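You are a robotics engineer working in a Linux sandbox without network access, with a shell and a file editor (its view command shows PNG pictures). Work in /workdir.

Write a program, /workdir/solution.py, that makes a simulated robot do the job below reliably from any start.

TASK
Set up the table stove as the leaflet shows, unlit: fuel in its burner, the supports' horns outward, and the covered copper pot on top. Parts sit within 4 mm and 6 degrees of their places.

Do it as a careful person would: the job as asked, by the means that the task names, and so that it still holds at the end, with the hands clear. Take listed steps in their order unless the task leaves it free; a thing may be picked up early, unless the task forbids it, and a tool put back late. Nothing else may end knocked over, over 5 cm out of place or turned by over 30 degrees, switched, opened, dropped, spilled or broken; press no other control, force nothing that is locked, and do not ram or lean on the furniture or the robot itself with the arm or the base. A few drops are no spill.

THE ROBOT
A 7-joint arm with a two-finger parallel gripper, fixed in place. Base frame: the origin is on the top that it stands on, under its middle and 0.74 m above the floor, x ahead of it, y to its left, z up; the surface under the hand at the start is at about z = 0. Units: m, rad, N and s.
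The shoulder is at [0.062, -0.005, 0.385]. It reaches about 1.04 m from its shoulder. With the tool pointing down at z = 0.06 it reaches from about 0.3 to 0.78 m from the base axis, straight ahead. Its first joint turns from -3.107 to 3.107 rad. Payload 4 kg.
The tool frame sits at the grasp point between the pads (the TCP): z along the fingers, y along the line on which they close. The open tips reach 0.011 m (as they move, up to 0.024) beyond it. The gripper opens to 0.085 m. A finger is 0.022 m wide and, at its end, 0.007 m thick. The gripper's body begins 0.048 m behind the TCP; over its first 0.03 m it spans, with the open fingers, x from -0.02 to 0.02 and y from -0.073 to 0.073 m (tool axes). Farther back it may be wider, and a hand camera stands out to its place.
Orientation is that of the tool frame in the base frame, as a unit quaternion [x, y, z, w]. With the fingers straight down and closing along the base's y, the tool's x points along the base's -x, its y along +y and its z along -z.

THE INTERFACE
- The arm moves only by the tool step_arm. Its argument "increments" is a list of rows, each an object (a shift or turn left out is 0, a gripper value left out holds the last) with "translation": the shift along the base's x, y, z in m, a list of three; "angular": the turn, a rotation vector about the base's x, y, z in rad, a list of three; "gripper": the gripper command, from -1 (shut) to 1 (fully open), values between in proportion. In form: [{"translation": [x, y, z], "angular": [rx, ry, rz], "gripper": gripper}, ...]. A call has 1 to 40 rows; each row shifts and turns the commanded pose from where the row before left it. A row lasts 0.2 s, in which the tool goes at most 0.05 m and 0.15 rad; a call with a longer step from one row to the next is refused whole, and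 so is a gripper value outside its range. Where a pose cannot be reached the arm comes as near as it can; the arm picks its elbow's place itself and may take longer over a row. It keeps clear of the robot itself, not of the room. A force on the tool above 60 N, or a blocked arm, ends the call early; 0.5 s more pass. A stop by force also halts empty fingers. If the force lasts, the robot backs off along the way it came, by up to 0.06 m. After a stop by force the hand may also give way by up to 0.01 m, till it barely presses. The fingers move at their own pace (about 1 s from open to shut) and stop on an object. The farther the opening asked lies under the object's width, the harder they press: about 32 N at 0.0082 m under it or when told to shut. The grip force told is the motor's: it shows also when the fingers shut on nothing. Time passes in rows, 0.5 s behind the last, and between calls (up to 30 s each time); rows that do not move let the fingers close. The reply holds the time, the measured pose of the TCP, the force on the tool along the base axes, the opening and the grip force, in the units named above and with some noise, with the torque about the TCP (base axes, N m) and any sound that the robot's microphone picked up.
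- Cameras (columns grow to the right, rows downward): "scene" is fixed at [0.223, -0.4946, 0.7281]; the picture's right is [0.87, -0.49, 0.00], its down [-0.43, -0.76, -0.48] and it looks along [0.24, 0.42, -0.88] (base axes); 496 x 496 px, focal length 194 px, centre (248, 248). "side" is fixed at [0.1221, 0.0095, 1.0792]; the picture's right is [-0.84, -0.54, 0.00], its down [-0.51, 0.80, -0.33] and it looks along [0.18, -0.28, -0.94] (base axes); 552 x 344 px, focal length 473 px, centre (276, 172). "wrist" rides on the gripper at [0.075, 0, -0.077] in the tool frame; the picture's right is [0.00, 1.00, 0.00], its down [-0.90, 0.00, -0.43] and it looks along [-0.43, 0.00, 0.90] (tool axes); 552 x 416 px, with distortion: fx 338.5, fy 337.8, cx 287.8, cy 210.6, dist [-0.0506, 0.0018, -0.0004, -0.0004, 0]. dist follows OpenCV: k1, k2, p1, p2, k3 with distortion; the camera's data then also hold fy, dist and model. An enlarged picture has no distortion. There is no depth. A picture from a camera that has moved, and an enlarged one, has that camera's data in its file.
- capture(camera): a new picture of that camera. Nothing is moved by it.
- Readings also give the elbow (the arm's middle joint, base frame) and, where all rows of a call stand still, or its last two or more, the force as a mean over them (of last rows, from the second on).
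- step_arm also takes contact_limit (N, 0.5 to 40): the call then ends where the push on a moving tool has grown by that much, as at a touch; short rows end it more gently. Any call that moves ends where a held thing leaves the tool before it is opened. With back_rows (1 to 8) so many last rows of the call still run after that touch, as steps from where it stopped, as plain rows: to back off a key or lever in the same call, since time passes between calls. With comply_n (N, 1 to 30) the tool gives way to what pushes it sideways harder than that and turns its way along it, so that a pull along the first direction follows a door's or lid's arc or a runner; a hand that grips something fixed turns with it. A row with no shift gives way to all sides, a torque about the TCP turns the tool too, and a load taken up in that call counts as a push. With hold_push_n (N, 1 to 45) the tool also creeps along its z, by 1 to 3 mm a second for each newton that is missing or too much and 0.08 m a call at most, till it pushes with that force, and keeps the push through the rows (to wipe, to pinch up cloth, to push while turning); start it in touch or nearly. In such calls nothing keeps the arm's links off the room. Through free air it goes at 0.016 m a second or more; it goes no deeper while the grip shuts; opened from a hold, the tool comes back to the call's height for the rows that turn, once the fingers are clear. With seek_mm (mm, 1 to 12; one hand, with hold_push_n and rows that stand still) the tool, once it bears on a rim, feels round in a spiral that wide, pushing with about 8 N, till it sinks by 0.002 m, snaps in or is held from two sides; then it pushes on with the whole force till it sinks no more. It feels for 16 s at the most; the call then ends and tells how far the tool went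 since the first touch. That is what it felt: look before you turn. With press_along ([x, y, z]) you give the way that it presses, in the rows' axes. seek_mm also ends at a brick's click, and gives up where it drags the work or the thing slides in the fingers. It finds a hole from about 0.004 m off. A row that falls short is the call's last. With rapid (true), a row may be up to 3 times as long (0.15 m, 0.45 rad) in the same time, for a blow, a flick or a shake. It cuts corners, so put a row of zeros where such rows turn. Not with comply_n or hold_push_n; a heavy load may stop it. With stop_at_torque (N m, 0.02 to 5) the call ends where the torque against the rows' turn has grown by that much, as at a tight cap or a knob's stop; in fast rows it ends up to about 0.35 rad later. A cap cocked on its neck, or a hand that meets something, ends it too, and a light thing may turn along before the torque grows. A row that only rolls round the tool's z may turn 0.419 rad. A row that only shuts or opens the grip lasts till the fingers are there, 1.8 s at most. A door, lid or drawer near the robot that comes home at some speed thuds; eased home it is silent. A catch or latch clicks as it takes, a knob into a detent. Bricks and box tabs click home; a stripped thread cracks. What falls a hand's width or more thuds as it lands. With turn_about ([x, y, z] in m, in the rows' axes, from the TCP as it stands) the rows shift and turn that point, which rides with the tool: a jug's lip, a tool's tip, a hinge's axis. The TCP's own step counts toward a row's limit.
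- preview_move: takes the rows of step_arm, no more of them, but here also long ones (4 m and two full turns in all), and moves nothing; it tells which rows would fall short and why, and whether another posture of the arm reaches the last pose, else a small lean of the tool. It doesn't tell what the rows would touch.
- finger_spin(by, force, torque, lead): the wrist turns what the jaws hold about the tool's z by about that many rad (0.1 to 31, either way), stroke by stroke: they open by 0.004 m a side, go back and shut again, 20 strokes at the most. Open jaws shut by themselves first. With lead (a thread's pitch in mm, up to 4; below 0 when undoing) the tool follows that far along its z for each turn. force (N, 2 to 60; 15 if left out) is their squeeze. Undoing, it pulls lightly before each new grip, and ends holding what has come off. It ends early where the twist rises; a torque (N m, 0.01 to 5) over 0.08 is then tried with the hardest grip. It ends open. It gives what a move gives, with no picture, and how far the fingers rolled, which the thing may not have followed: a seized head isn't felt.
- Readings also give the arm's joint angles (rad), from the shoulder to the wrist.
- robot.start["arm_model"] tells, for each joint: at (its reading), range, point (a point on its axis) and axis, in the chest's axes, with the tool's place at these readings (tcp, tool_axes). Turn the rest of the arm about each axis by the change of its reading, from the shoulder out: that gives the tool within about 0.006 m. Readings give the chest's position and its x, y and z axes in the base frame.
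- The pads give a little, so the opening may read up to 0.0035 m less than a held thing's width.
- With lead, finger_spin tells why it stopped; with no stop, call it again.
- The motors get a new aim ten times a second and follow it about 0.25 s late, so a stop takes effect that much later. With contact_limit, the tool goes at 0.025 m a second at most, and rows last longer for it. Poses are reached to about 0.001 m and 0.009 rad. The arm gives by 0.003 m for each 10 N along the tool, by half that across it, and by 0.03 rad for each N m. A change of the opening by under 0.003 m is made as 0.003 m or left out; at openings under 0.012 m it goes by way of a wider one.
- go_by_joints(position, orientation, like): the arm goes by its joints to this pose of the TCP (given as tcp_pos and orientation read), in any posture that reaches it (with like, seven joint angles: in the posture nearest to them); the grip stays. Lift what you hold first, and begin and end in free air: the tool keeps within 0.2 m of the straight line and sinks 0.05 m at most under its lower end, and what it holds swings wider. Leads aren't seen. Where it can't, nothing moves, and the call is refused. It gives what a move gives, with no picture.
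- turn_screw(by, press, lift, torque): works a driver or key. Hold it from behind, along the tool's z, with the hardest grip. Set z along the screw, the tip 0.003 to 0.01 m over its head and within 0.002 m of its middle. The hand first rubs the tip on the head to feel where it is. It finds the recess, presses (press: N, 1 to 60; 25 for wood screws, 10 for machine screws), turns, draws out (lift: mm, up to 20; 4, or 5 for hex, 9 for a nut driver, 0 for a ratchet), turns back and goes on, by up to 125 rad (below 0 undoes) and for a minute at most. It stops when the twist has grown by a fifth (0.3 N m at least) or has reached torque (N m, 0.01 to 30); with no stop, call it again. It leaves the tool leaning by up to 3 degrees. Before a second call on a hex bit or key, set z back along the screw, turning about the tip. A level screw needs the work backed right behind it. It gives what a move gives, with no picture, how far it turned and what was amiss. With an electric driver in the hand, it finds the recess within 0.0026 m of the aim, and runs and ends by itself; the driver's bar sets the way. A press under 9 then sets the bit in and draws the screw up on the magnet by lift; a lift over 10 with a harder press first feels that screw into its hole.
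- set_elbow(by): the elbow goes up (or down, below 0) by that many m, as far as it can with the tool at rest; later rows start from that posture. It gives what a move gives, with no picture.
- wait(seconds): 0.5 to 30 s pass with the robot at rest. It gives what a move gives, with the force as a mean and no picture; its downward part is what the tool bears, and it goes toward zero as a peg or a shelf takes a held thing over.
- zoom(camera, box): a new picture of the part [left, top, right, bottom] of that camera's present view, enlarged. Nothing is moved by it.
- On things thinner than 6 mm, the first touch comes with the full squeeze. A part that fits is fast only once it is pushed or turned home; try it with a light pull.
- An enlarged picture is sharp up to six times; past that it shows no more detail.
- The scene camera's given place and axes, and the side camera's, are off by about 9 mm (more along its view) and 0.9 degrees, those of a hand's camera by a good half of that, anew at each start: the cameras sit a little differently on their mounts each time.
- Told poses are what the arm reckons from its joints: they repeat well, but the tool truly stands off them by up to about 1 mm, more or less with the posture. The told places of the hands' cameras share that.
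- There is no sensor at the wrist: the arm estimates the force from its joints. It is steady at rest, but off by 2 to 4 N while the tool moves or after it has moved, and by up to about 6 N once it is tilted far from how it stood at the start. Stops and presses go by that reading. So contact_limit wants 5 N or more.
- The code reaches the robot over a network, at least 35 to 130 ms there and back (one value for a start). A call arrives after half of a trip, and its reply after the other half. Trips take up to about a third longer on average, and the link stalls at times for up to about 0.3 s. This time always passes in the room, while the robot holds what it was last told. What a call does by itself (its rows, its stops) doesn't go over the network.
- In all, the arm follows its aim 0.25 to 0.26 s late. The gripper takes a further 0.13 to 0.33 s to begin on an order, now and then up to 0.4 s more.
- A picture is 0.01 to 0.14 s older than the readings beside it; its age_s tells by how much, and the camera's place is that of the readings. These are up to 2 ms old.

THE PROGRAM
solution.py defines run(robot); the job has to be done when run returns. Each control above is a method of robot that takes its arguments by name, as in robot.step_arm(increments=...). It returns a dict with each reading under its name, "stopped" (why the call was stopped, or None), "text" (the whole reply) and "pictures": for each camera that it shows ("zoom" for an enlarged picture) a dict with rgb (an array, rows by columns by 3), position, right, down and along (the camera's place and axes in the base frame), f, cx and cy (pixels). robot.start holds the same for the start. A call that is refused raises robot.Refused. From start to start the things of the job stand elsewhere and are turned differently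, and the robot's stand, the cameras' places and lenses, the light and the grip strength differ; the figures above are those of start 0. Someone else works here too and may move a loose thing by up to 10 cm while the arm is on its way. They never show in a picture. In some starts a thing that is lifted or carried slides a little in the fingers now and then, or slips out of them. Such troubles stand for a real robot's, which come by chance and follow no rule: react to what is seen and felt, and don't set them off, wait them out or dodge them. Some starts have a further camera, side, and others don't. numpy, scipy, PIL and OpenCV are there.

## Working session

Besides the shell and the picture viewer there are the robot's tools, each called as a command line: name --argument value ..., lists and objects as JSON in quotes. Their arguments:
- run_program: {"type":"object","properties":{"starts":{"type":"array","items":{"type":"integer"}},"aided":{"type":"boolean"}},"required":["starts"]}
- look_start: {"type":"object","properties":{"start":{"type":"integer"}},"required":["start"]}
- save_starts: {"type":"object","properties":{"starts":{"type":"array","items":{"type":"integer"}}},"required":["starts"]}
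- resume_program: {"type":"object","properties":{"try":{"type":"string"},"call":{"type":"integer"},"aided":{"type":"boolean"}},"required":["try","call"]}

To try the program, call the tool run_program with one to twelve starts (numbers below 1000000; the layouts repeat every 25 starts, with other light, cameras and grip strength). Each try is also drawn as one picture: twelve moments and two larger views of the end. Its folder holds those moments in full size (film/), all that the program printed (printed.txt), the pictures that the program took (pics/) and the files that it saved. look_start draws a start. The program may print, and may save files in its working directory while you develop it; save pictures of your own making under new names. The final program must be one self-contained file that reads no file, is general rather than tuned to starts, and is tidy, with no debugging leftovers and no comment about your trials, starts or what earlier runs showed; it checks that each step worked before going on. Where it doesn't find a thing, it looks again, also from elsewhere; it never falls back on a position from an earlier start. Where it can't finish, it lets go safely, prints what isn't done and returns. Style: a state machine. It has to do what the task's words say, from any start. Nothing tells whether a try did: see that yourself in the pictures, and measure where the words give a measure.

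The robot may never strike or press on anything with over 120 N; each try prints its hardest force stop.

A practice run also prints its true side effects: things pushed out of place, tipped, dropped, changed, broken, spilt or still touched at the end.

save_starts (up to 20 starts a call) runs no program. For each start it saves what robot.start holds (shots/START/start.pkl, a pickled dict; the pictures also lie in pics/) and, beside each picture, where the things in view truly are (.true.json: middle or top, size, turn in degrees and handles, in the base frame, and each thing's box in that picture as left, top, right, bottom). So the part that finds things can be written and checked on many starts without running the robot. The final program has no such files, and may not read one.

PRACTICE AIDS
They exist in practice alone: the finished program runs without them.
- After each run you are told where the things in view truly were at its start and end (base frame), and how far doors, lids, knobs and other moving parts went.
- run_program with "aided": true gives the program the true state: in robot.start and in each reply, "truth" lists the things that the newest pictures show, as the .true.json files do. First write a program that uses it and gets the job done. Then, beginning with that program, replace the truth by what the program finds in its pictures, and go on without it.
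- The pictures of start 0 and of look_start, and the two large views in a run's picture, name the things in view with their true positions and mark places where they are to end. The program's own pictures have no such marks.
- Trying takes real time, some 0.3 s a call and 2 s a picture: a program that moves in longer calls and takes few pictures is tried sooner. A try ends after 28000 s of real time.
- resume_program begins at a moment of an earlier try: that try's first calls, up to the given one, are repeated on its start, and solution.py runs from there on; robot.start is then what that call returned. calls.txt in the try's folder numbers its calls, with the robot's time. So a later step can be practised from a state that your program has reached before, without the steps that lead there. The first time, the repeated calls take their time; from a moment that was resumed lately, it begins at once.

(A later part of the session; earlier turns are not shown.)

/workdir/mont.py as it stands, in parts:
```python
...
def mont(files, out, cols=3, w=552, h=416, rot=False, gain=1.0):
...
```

```bash
cd /workdir; ls; ls runs; cat devhead.py; cat cam.py; cat common.py; cat mont.py
```

```text
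ba.py
cal2.npy
cam.py
common.py
devhead.py
m2.py
mont.py
pics
runs
shots
solution.py
start0
v
003_start0
004_start0
005_start2
006_start2
007_start2
008_start2
009_start5
010_start25
010_start26
010_start27
010_start28
010_start29
010_start30
010_start31
010_start32
010_start33
010_start34
010_start35
010_start36
import numpy as np, cv2, json, pickle, time
from scipy.spatial.transform import Rotation as Rot
AX=np.array([0.06,0,0]); FL=np.diag([1.,-1,-1])
def rz(a): return Rot.from_euler('z',a).as_matrix()
def wrap(a): return (a+np.pi)%(2*np.pi)-np.pi
def hand(yaw,tilt=0):
    "tool x (camera side) towards yaw; tilt>0 swings the fingers toward the camera side"
    return rz(np.radians(yaw))@Rot.from_euler('y',-np.radians(tilt)).as_matrix()@FL
def split(p,R):
    d=p-AX; az=np.arctan2(d[1],d[0]); L=rz(-az)@R; z=L[:,2]
    ax=np.cross([0,0,-1],z); n=np.linalg.norm(ax); tv=ax/n*np.arctan2(n,-z[2]) if n>1e-9 else np.zeros(3)
    S=Rot.from_rotvec(-tv).as_matrix()@L@FL
    return np.array([np.hypot(d[0],d[1]),az,p[2],tv[0],tv[1],np.arctan2(S[1,0],S[0,0])])
def join(c):
    return AX+[c[0]*np.cos(c[1]),c[0]*np.sin(c[1]),c[2]], rz(c[1])@Rot.from_rotvec([c[3],c[4],0]).as_matrix()@rz(c[5])@FL
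class D:
    def __init__(s, robot): s.robot=robot; s.r=robot.start; s.log=[]
    def pose(s): return np.array(s.r['tcp_pos']), Rot.from_quat(s.r['orientation']).as_matrix()
    def go(s,p,R,g=None,v=0.04,**kw):
        a=split(*s.pose()); b=split(np.array(p,float),R); q=s.r['joint angles']
        guess=q[6]; a[5]=guess+wrap(a[5]-guess)
        d=b-a
        n=int(max(np.linalg.norm([d[0],d[1]*max(a[0],b[0]),d[2]])/v,(abs(d[1]+d[5])+np.hypot(d[3],d[4]))/0.135))+1
        P=[join(a+d*k/n) for k in range(n+1)]
        rows=[{'translation':list(P[k+1][0]-P[k][0]),'angular':list(Rot.from_matrix(P[k+1][1]@P[k][1].T).as_rotvec())} for k in range(n)]
        if g is not None: rows[0]['gripper']=g
        for k in range(0,n,40): s.r=s.robot.step_arm(increments=rows[k:k+40],**kw)
        s.show('go spin %.2f err %s'%(b[5],np.round(1000*(s.pose()[0]-p),1)))
    def shift(s,d,v=0.02,**kw):
        d=np.array(d,float); n=int(np.linalg.norm(d)/v)+1
        s.r=s.robot.step_arm(increments=[{'translation':list(d/n)}]*n,**kw); s.show('shift')
    def show(s,m=''): print(m,s.r['t'], s.r['tcp_pos'], s.r['joint angles'], s.r['force'], s.r['torque'], s.r['width'], s.r['gripper_force'], s.r['stopped'])
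    def grip(s,g):
        s.r = s.robot.step_arm(increments=[{'gripper':g}]); s.show('grip')
    def snap(s, tag, cam='wrist'):
        r=s.robot.capture(camera=cam)
        s.log.append(dict(tag=tag,pic=r['pictures'][cam],r={k:v for k,v in s.r.items() if k!='pictures'},truth=r.get('truth'))); return r['pictures'][cam]
    def zoom_at(s, tag, cam, p, half):
        c = s.robot.start['pictures'][cam]
        if cam=='wrist': c=s.snap(tag+'_full')
        d = np.array(p)-c['position']; z=d@c['along']
        u=c['cx']+c['f']*(d@c['right'])/z; v=c['cy']+c['f']*(d@c['down'])/z
        h=c['f']*half/z; H,W=c['rgb'].shape[:2]; k=H/W
        r=s.robot.zoom(camera=cam, box=[max(0,u-h),max(0,v-h*k),min(W,u+h),min(H,v+h*k)])
        s.log.append(dict(tag=tag,pic=r['pictures']['zoom'],r={k:v for k,v in s.r.items() if k!='pictures'},truth=r.get('truth')))
    def save(s): pickle.dump(s.log,open('log.pkl','wb'))
    def aim(s,target,yaw,tilt,dist,g=None):
        R=hand(yaw,tilt); al=R@np.array([-0.43,0,0.903]); al=R@np.array([-0.53,0,0.848])
        s.go(np.array(target)-al*dist-R@np.array([0.075,0,-0.077]),R,g)
SH=np.array([0.06,0,0.385]); L1,L2,L3=0.4208,0.3143,0.3095
LO=np.array([-3.05,-2.19,-3.05,0.035,-3.05,-2.04,-3.05]); HI=np.array([3.05,2.19,3.05,2.53,3.05,2.04,3.05])
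def ry(a): return Rot.from_euler('y',a).as_matrix()
def fk(q):
    A=rz(q[0])@ry(q[1])@rz(-q[2]); e=SH+L1*A[:,2]; B=A@ry(q[3]); w=e+L2*B[:,2]; R=B@rz(-q[4])@ry(q[5])@rz(np.pi-q[6])
    return w+L3*R[:,2],R,e
def ik(p,R,sw):
    w=p-L3*R[:,2]; d=w-SH; D=np.linalg.norm(d); n=d/D
    c=(D*D-L1*L1-L2*L2)/(2*L1*L2)
    if abs(c)>1: return None
    q4=np.arccos(c); al=np.arccos((D*D+L1*L1-L2*L2)/(2*D*L1))
    up=np.array([0,0,1.])-n*n[2]; up/=np.linalg.norm(up); side=np.cross(n,up)
    u=n*np.cos(al)+np.sin(al)*(up*np.cos(sw)+side*np.sin(sw)); f=(d-L1*u)/L2
    q1=np.arctan2(u[1],u[0]); q2=np.arccos(u[2])
    if u[:2]@d[:2]<0: q1=wrap(q1+np.pi); q2=-q2
    A=rz(q1)@ry(q2); fl=A.T@f; q3=-np.arctan2(fl[1],fl[0])
    M=(A@rz(-q3)@ry(q4)).T@R
    q5=-np.arctan2(M[1,2],M[0,2]); q6=np.arccos(np.clip(M[2,2],-1,1))
    if abs(q5)>np.pi/2+0.3: q5=wrap(q5+np.pi); q6=-q6
    N=(rz(-q5)@ry(q6)).T@M; q7=wrap(np.pi-np.arctan2(N[1,0],N[0,0]))
    return np.array([q1,q2,q3,q4,q5,q6,q7])
def gj(s,p,R,sw=0):
    q=ik(np.array(p,float),R,sw); q0=np.array(s.r['joint angles']); t0=s.r['t']; w=time.time()
    try: s.r=s.robot.go_by_joints(position=list(map(float,p)),orientation=list(Rot.from_matrix(R).as_quat()),like=list(q))
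    except s.robot.Refused as e: print('refused',e,q); return
    q1=np.array(s.r['joint angles'])
    print('gj dt %.1f wall %.1f maxdq %.2f (j%d) norm %.2f'%(s.r['t']-t0,time.time()-w,abs(q1-q0).max(),1+abs(q1-q0).argmax(),np.linalg.norm(q1-q0)),'q-like',np.round(q1-q,2),'q',np.round(q1,2),'err',np.round(1000*(s.pose()[0]-p),1),s.r['stopped'],'fk',np.round(1000*(fk(q1)[0]-p)))
D.gj=gj
import numpy as np, cv2
from scipy.spatial.transform import Rotation as Rot
def proj(c,P):
    d=np.asarray(P)-c['position']; z=d@c['along']; x=d@c['right']/z; y=d@c['down']/z
    if 'dist' in c:
        k1,k2,p1,p2,k3=c['dist']; r2=x*x+y*y; s=1+k1*r2+k2*r2*r2
        x,y=x*s+2*p1*x*y+p2*(r2+2*x*x), y*s+p1*(r2+2*y*y)+2*p2*x*y
    return np.stack([c['cx']+c['f']*x, c['cy']+c.get('fy',c['f'])*y],-1)
def plane(c,o,a,b,ra,rb,res,grid=0.01,gamma=1.6):
    A,B=np.meshgrid(np.arange(ra[0],ra[1],res),np.arange(rb[0],rb[1],res))
    uv=proj(c,np.asarray(o)+A[...,None]*np.asarray(a)+B[...,None]*np.asarray(b)).astype(np.float32)-0.5
    im=cv2.remap(np.ascontiguousarray(c['rgb'][...,::-1]),uv[...,0],uv[...,1],cv2.INTER_CUBIC)
    im=(255*(im/255.)**(1/gamma)).astype(np.uint8)
    if grid:
        ov=im.copy()
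        for k in range(int(np.ceil(ra[0]/grid)),int(ra[1]/grid)+1):
            x=int(round((k*grid-ra[0])/res)); cv2.line(ov,(x,0),(x,9999),(0,255,255) if k%5==0 else (255,255,0),1)
        for k in range(int(np.ceil(rb[0]/grid)),int(rb[1]/grid)+1):
            y=int(round((k*grid-rb[0])/res)); cv2.line(ov,(0,y),(9999,y),(0,255,255) if k%5==0 else (255,255,0),1)
        im=cv2.addWeighted(im,0.75,ov,0.25,0)
        for k in range(int(np.ceil(ra[0]/grid)),int(ra[1]/grid)+1):
            if k%5==0: cv2.putText(im,'%d'%round(k*grid*1000),(int((k*grid-ra[0])/res),12),0,0.4,(0,0,255),1)
        for k in range(int(np.ceil(rb[0]/grid)),int(rb[1]/grid)+1):
            if k%5==0: cv2.putText(im,'%d'%round(k*grid*1000),(0,int((k*grid-rb[0])/res)),0,0.4,(0,0,255),1)
    return im
import json,pickle,numpy as np
def truth(s):
    d=pickle.load(open(f'/workdir/shots/{s}/start.pkl','rb'))
    T={}
    for c in d['pictures']:
        for t in json.load(open(f'/workdir/shots/{s}/pics/000_{c}.true.json'))['things']:
            T[(t['name'],tuple(t['centre']))]=t
    return d,list(T.values())
import sys, cv2, numpy as np
def mont(files, out, cols=3, w=552, h=416, rot=False, gain=1.0):
    I=[]
    for f in files:
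        im=cv2.imread(f) if isinstance(f,str) else f
        if rot: im=im[::-1,::-1].copy()
        s=min(w/im.shape[1],h/im.shape[0]); im=cv2.resize(im,None,fx=s,fy=s,interpolation=cv2.INTER_CUBIC if s>1 else cv2.INTER_AREA)
        c=np.zeros((h,w,3),np.uint8); c[:im.shape[0],:im.shape[1]]=im[:h,:w]
        if gain!=1: c=(255*(c/255.)**(1/gain)).astype(np.uint8)
        if isinstance(f,str): cv2.putText(c,f.split('/')[-1][:-4],(3,14),0,0.45,(0,255,255),1)
        I.append(c)
    while len(I)%cols: I.append(np.zeros_like(I[0]))
    cv2.imwrite(out,np.vstack([np.hstack(I[i:i+cols]) for i in range(0,len(I),cols)]))
if __name__=='__main__':
    import argparse
    a=argparse.ArgumentParser(); a.add_argument('files',nargs='+'); a.add_argument('-o',default='/workdir/v/a.png'); a.add_argument('-c',type=int,default=3); a.add_argument('-w',type=int,default=552); a.add_argument('-r',action='store_true'); a.add_argument('-g',type=float,default=1)
    a=a.parse_args(); mont(a.files,a.o,a.c,a.w,a.w*3//4,a.r,a.g)
```

```bash
cd /workdir; cat ba.py; cat solution.py | tail -60; ls runs/010_start25 runs/010_start25/pics
```

```text
import numpy as np, cv2, pickle
from cam import *
from scipy.optimize import least_squares
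def corr(c,x):
    R=np.stack([c['right'],c['down'],c['along']],1); U,_,Vt=np.linalg.svd(R); R=U@Vt
    d=dict(c); d['position']=c['position']+R@x[:3]; R=R@Rot.from_rotvec(x[3:6]).as_matrix()
    d['right'],d['down'],d['along']=R.T; return d
def line(a,b,n):
    t=np.linspace(0.12,0.88,n)[:,None]; a=np.array(a,float); b=np.array(b,float)
    return a+(b-a)*t, np.tile((b-a)/np.linalg.norm(b-a),(n,1))
def rect(x0,x1,y0,y1,z,nx,ny):
    return [line((x0,y0,z),(x1,y0,z),nx),line((x1,y0,z),(x1,y1,z),ny),line((x1,y1,z),(x0,y1,z),nx),line((x0,y1,z),(x0,y0,z),ny)]
def circ(r,z,n):
    a=np.arange(n)*2*np.pi/n
    return np.stack([r*np.cos(a),r*np.sin(a),z+0*a],1),np.stack([-np.sin(a),np.cos(a),0*a],1)
def rz(a): return Rot.from_euler('z',a).as_matrix()
def search(c,P,T,W,off=0.0):
    img=cv2.GaussianBlur(c['rgb'].astype(np.float32),(0,0),0.7)
    uv=proj(c,P); t=proj(c,P+T*1e-3)-uv; t/=np.linalg.norm(t,axis=1)[:,None]; n=np.stack([t[:,1],-t[:,0]],1)
    s=np.arange(-W-1,W+1.01,0.5); prof=0
    for k in (-1.5,0,1.5):
        q=(uv[:,None]+s[None,:,None]*n[:,None]+k*t[:,None]-0.5).astype(np.float32)
        prof=prof+cv2.remap(img,q[...,0],q[...,1],cv2.INTER_LINEAR,borderMode=cv2.BORDER_REPLICATE)/3
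    g=np.linalg.norm(prof[:,2:]-prof[:,:-2],axis=2); s=s[1:-1]
    pk=(g[:,1:-1]>=g[:,2:])&(g[:,1:-1]>g[:,:-2]); sc=np.where(pk,np.sqrt(g[:,1:-1])*np.exp(-0.5*(s[1:-1]/(0.6*W))**2),0)
    i=sc.argmax(1)+1; r=np.arange(len(P)); a,b,d=g[r,i-1],g[r,i],g[r,i+1]
    o=s[i]+0.5*0.5*(a-d)/np.minimum(a-2*b+d,-1e-6)
    H,Wd=img.shape[:2]
    ok=(sc.max(1)>0)&(b>3)&(uv[:,0]>3)&(uv[:,0]<Wd-3)&(uv[:,1]>3)&(uv[:,1]<H-3)
    if 'dist' in c: ok&=~((uv[:,1]>275)&((uv[:,0]<190)|(uv[:,0]>395)))
    return uv+o[:,None]*n,n,ok
def base(p):
    zt,h,r0,r1,w,hw,zw=p
    E=rect(-h,h,-h,h,zt,20,20)+rect(-hw,hw,-hw,hw,zw,20,20)
    for k in range(4):
        E+=[(P@rz(k*np.pi/2).T,T@rz(k*np.pi/2).T) for P,T in rect(r0,r1,-w,w,zt,8,4)]
    return np.vstack([e[0] for e in E]),np.vstack([e[1] for e in E])
if __name__=='__main__':
    L=pickle.load(open('runs/007_start2/log.pkl','rb'))
    V=[e['pic'] for e in L if e['tag'] in('base','basez_full')]
    x=np.r_[np.zeros(6),0.494,-0.082,np.radians(-35),0.036,0.086,0.054,0.078,0.0048,0.095,0.014]
    def pts(x):
        P,T=base(x[9:]); R=rz(x[8]); return P@R.T+[x[6],x[7],0],T@R.T
    for it,W in enumerate((14,12,10,8,6,4,3,3,2,2)):
        P,T=pts(x); M=[search(corr(c,x),P,T,W) for c in V]
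        for c,(q,n,ok) in zip(V,M):   # wood edge hidden behind the plate
            d=corr(c,x)['position']-P; k=(x[9]-P[:,2])/d[:,2]; hit=((P+d*k[:,None])-[x[6],x[7],0])@rz(x[8]); ok[80:160]&=np.abs(hit[80:160,:2]).max(1)>x[10]+0.0015
            if it<3: ok[:160]=False
        free=np.arange(9) if it<4 else np.arange(16)
        def res(y):
            z=x.copy(); z[free]=y; P,_=pts(z)
            return np.concatenate([((proj(corr(c,z),P)-q)*n).sum(1)[ok] for c,(q,n,ok) in zip(V,M)])
        s=least_squares(res,x[free],loss='cauchy',f_scale=W/5,x_scale=1e-3); x[free]=s.x
        print(W,np.round(x*1000,2).tolist(),np.median(abs(s.fun)).round(2),len(s.fun))
    np.save('cal2.npy',x)
    a=x[8]; ex=[np.cos(a),np.sin(a),0]; ey=[np.sin(a),-np.cos(a),0]
    P,T=pts(x)
    for c,(q,n,ok) in zip(V,M):
        r=((proj(corr(c,x),P)-q)*n).sum(1); print(np.round([np.median(r[i:j][ok[i:j]]) if ok[i:j].any() else 0 for i,j in [(k,k+20) for k in range(0,160,20)]],1), np.median(abs(r[160:][ok[160:]])).round(2))
    Z=[e['pic'] for e in L if e['tag']=='basez']
    I=[plane(corr(Z[0],x),[x[6],x[7],0.041],ex,ey,(0.015,0.04),(-0.0125,0.0125),0.00005,grid=0.001,gamma=1.8),plane(corr(Z[1],x),[x[6],x[7],0.041],ex,[0,0,-1],(0.015,0.04),(-0.0125,0.0125),0.00005,grid=0.001,gamma=1.8),plane(corr(Z[1],x),[x[6],x[7],0.041],ey,ex,(0.015,0.04),(-0.0125,0.0125),0.00005,grid=0.001,gamma=1.8)]
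    cv2.imwrite('v/a.png',np.hstack([I[0],I[2]]))
    def grip(s,g):
        s.r = s.robot.step_arm(increments=[{'gripper':g}]); s.show('grip')
    def snap(s, tag, cam='wrist'):
        r=s.robot.capture(camera=cam)
        s.log.append(dict(tag=tag,pic=r['pictures'][cam],r={k:v for k,v in s.r.items() if k!='pictures'},truth=r.get('truth'))); return r['pictures'][cam]
    def zoom_at(s, tag, cam, p, half):
        c = s.robot.start['pictures'][cam]
        if cam=='wrist': c=s.snap(tag+'_full')
        d = np.array(p)-c['position']; z=d@c['along']
        u=c['cx']+c['f']*(d@c['right'])/z; v=c['cy']+c['f']*(d@c['down'])/z
        h=c['f']*half/z; H,W=c['rgb'].shape[:2]; k=H/W
        r=s.robot.zoom(camera=cam, box=[max(0,u-h),max(0,v-h*k),min(W,u+h),min(H,v+h*k)])
        s.log.append(dict(tag=tag,pic=r['pictures']['zoom'],r={k:v for k,v in s.r.items() if k!='pictures'},truth=r.get('truth')))
    def save(s): pickle.dump(s.log,open('log.pkl','wb'))
    def aim(s,target,yaw,tilt,dist,g=None):
        R=hand(yaw,tilt); al=R@np.array([-0.43,0,0.903]); al=R@np.array([-0.53,0,0.848])
        s.go(np.array(target)-al*dist-R@np.array([0.075,0,-0.077]),R,g)
SH=np.array([0.06,0,0.385]); L1,L2,L3=0.4208,0.3143,0.3095
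LO=np.array([-3.05,-2.19,-3.05,0.035,-3.05,-2.04,-3.05]); HI=np.array([3.05,2.19,3.05,2.53,3.05,2.04,3.05])
def ry(a): return Rot.from_euler('y',a).as_matrix()
def fk(q):
    A=rz(q[0])@ry(q[1])@rz(-q[2]); e=SH+L1*A[:,2]; B=A@ry(q[3]); w=e+L2*B[:,2]; R=B@rz(-q[4])@ry(q[5])@rz(np.pi-q[6])
    return w+L3*R[:,2],R,e
def ik(p,R,sw):
    w=p-L3*R[:,2]; d=w-SH; D=np.linalg.norm(d); n=d/D
    c=(D*D-L1*L1-L2*L2)/(2*L1*L2)
    if abs(c)>1: return None
    q4=np.arccos(c); al=np.arccos((D*D+L1*L1-L2*L2)/(2*D*L1))
    up=np.array([0,0,1.])-n*n[2]; up/=np.linalg.norm(up); side=np.cross(n,up)
    u=n*np.cos(al)+np.sin(al)*(up*np.cos(sw)+side*np.sin(sw)); f=(d-L1*u)/L2
    q1=np.arctan2(u[1],u[0]); q2=np.arccos(u[2])
    if u[:2]@d[:2]<0: q1=wrap(q1+np.pi); q2=-q2
    A=rz(q1)@ry(q2); fl=A.T@f; q3=-np.arctan2(fl[1],fl[0])
    M=(A@rz(-q3)@ry(q4)).T@R
    q5=-np.arctan2(M[1,2],M[0,2]); q6=np.arccos(np.clip(M[2,2],-1,1))
    if abs(q5)>np.pi/2+0.3: q5=wrap(q5+np.pi); q6=-q6
    N=(rz(-q5)@ry(q6)).T@M; q7=wrap(np.pi-np.arctan2(N[1,0],N[0,0]))
    return np.array([q1,q2,q3,q4,q5,q6,q7])
def gj(s,p,R,sw=0):
    q=ik(np.array(p,float),R,sw); q0=np.array(s.r['joint angles']); t0=s.r['t']; w=time.time()
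    try: s.r=s.robot.go_by_joints(position=list(map(float,p)),orientation=list(Rot.from_matrix(R).as_quat()),like=list(q))
    except s.robot.Refused as e: print('refused',e,q); return
    q1=np.array(s.r['joint angles'])
    print('gj dt %.1f wall %.1f maxdq %.2f (j%d) norm %.2f'%(s.r['t']-t0,time.time()-w,abs(q1-q0).max(),1+abs(q1-q0).argmax(),np.linalg.norm(q1-q0)),'q-like',np.round(q1-q,2),'q',np.round(q1,2),'err',np.round(1000*(s.pose()[0]-p),1),s.r['stopped'],'fk',np.round(1000*(fk(q1)[0]-p)))
D.gj=gj
def run(robot):
    d=D(robot)
    d.log.append(dict(tag='start',start=robot.start))
    T={t['name']:t for t in robot.start['truth']}
    B=np.array(T['stove base']['centre']); az0=np.arctan2(B[1],B[0]-0.06)
    sg=np.sign(robot.start['joint angles'][6])
    def cam(c,yaw,tilt):
        R=hand(yaw,tilt); d.gj(np.array(c)-R@np.array([0.076,0,-0.079]),R)
    p,R=d.pose(); a=np.arctan2(p[1],p[0]-0.06)
    for az in (a,az0-0.6,az0,az0+0.6):
        cam([0.06+0.45*np.cos(az),0.45*np.sin(az),0.6],np.degrees(az)+90*sg,25); d.snap('survey')
    for spin,tilt in ((100*sg,20),(30*sg,0),(-40*sg,25),(-110*sg,5)):
        R=hand(np.degrees(az0)+spin,tilt); c=B+[0,0,0.013]-0.27*(R@np.array([-0.35,0,0.937]))
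        cam(c,np.degrees(az0)+spin,tilt); d.snap('base')
    d.save()
runs/010_start25:
calls.txt
film
film.png
log.pkl
pics
printed.txt
solution.py

runs/010_start25/pics:
000_scene.json
000_scene.png
000_side.json
000_side.png
000_wrist.json
000_wrist.png
002_wrist.json
002_wrist.png
005_wrist.json
005_wrist.png
007_wrist.json
007_wrist.png
009_wrist.json
009_wrist.png
012_wrist.json
012_wrist.png
015_wrist.json
015_wrist.png
018_wrist.json
018_wrist.png
020_wrist.json
020_wrist.png
```

```bash
cd /workdir; cat > t.py <<'E'
import pickle,sys
from mont import *
ims=[]
for s in map(int,sys.argv[1:]):
    L=pickle.load(open(f'runs/010_start{s}/log.pkl','rb'))
    ims+=[e['pic']['rgb'][...,::-1].copy() for e in L if e['tag']=='survey']
mont(ims,'v/a.png',4,460,347)
E
python3 t.py 25 26 27 28
```

```text
(no output)
```

View /workdir/v/a.png

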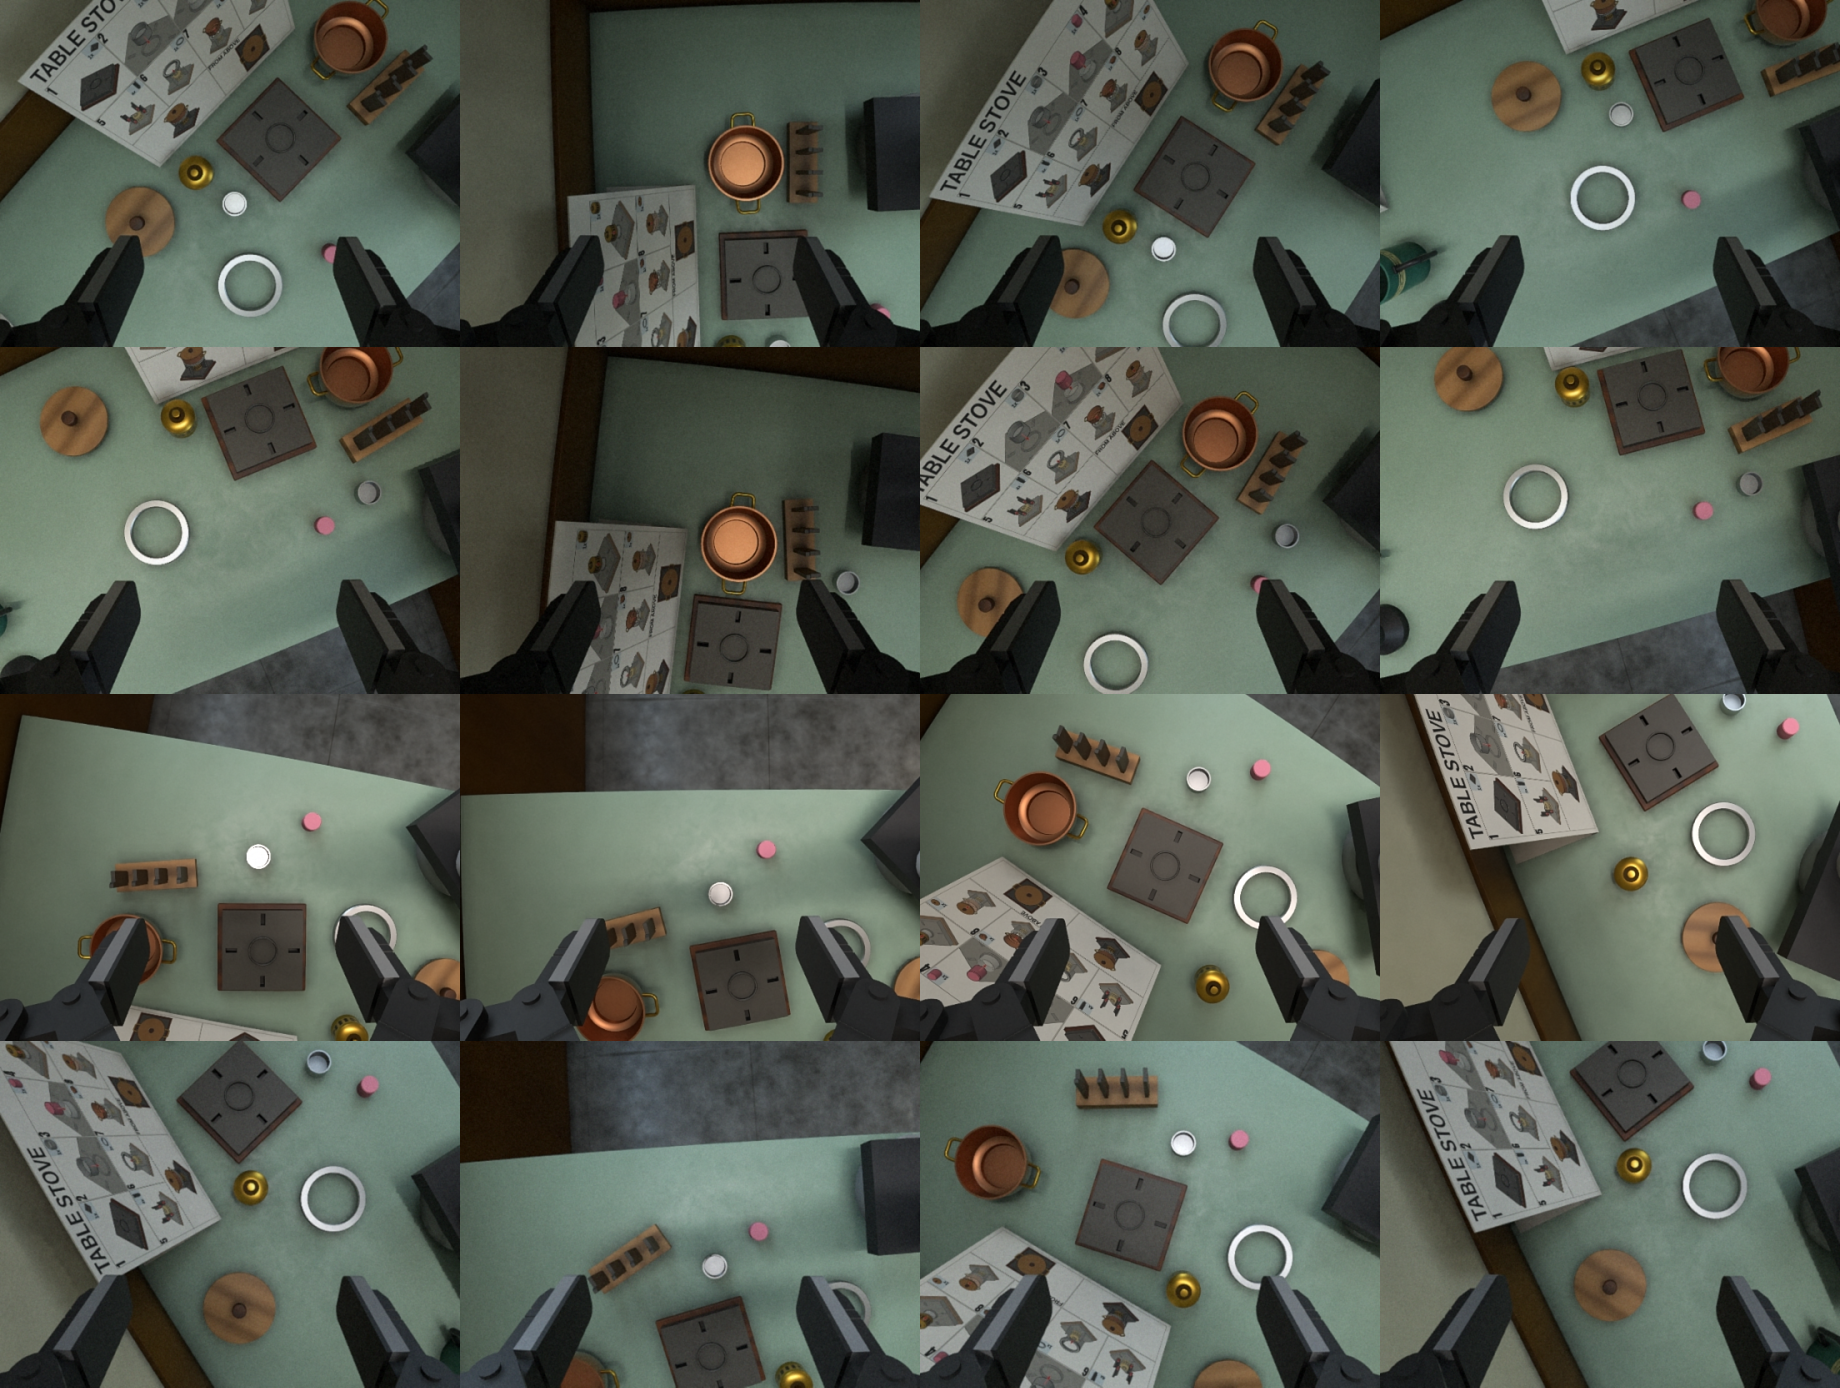

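```bash
cd /workdir; cat > t.py <<'E'
import pickle,sys
from mont import *
ims=[]
for s in range(29,37):
    L=pickle.load(open(f'runs/010_start{s}/log.pkl','rb'))
    S=[e['pic']['rgb'][...,::-1].copy() for e in L if e['tag']=='survey']
    B=[e['pic']['rgb'][...,::-1].copy() for e in L if e['tag']=='base']
    ims+=[S[2],B[0]]
mont(ims,'v/a.png',4,460,347)
E
python3 t.py
```

```text
(no output)
```

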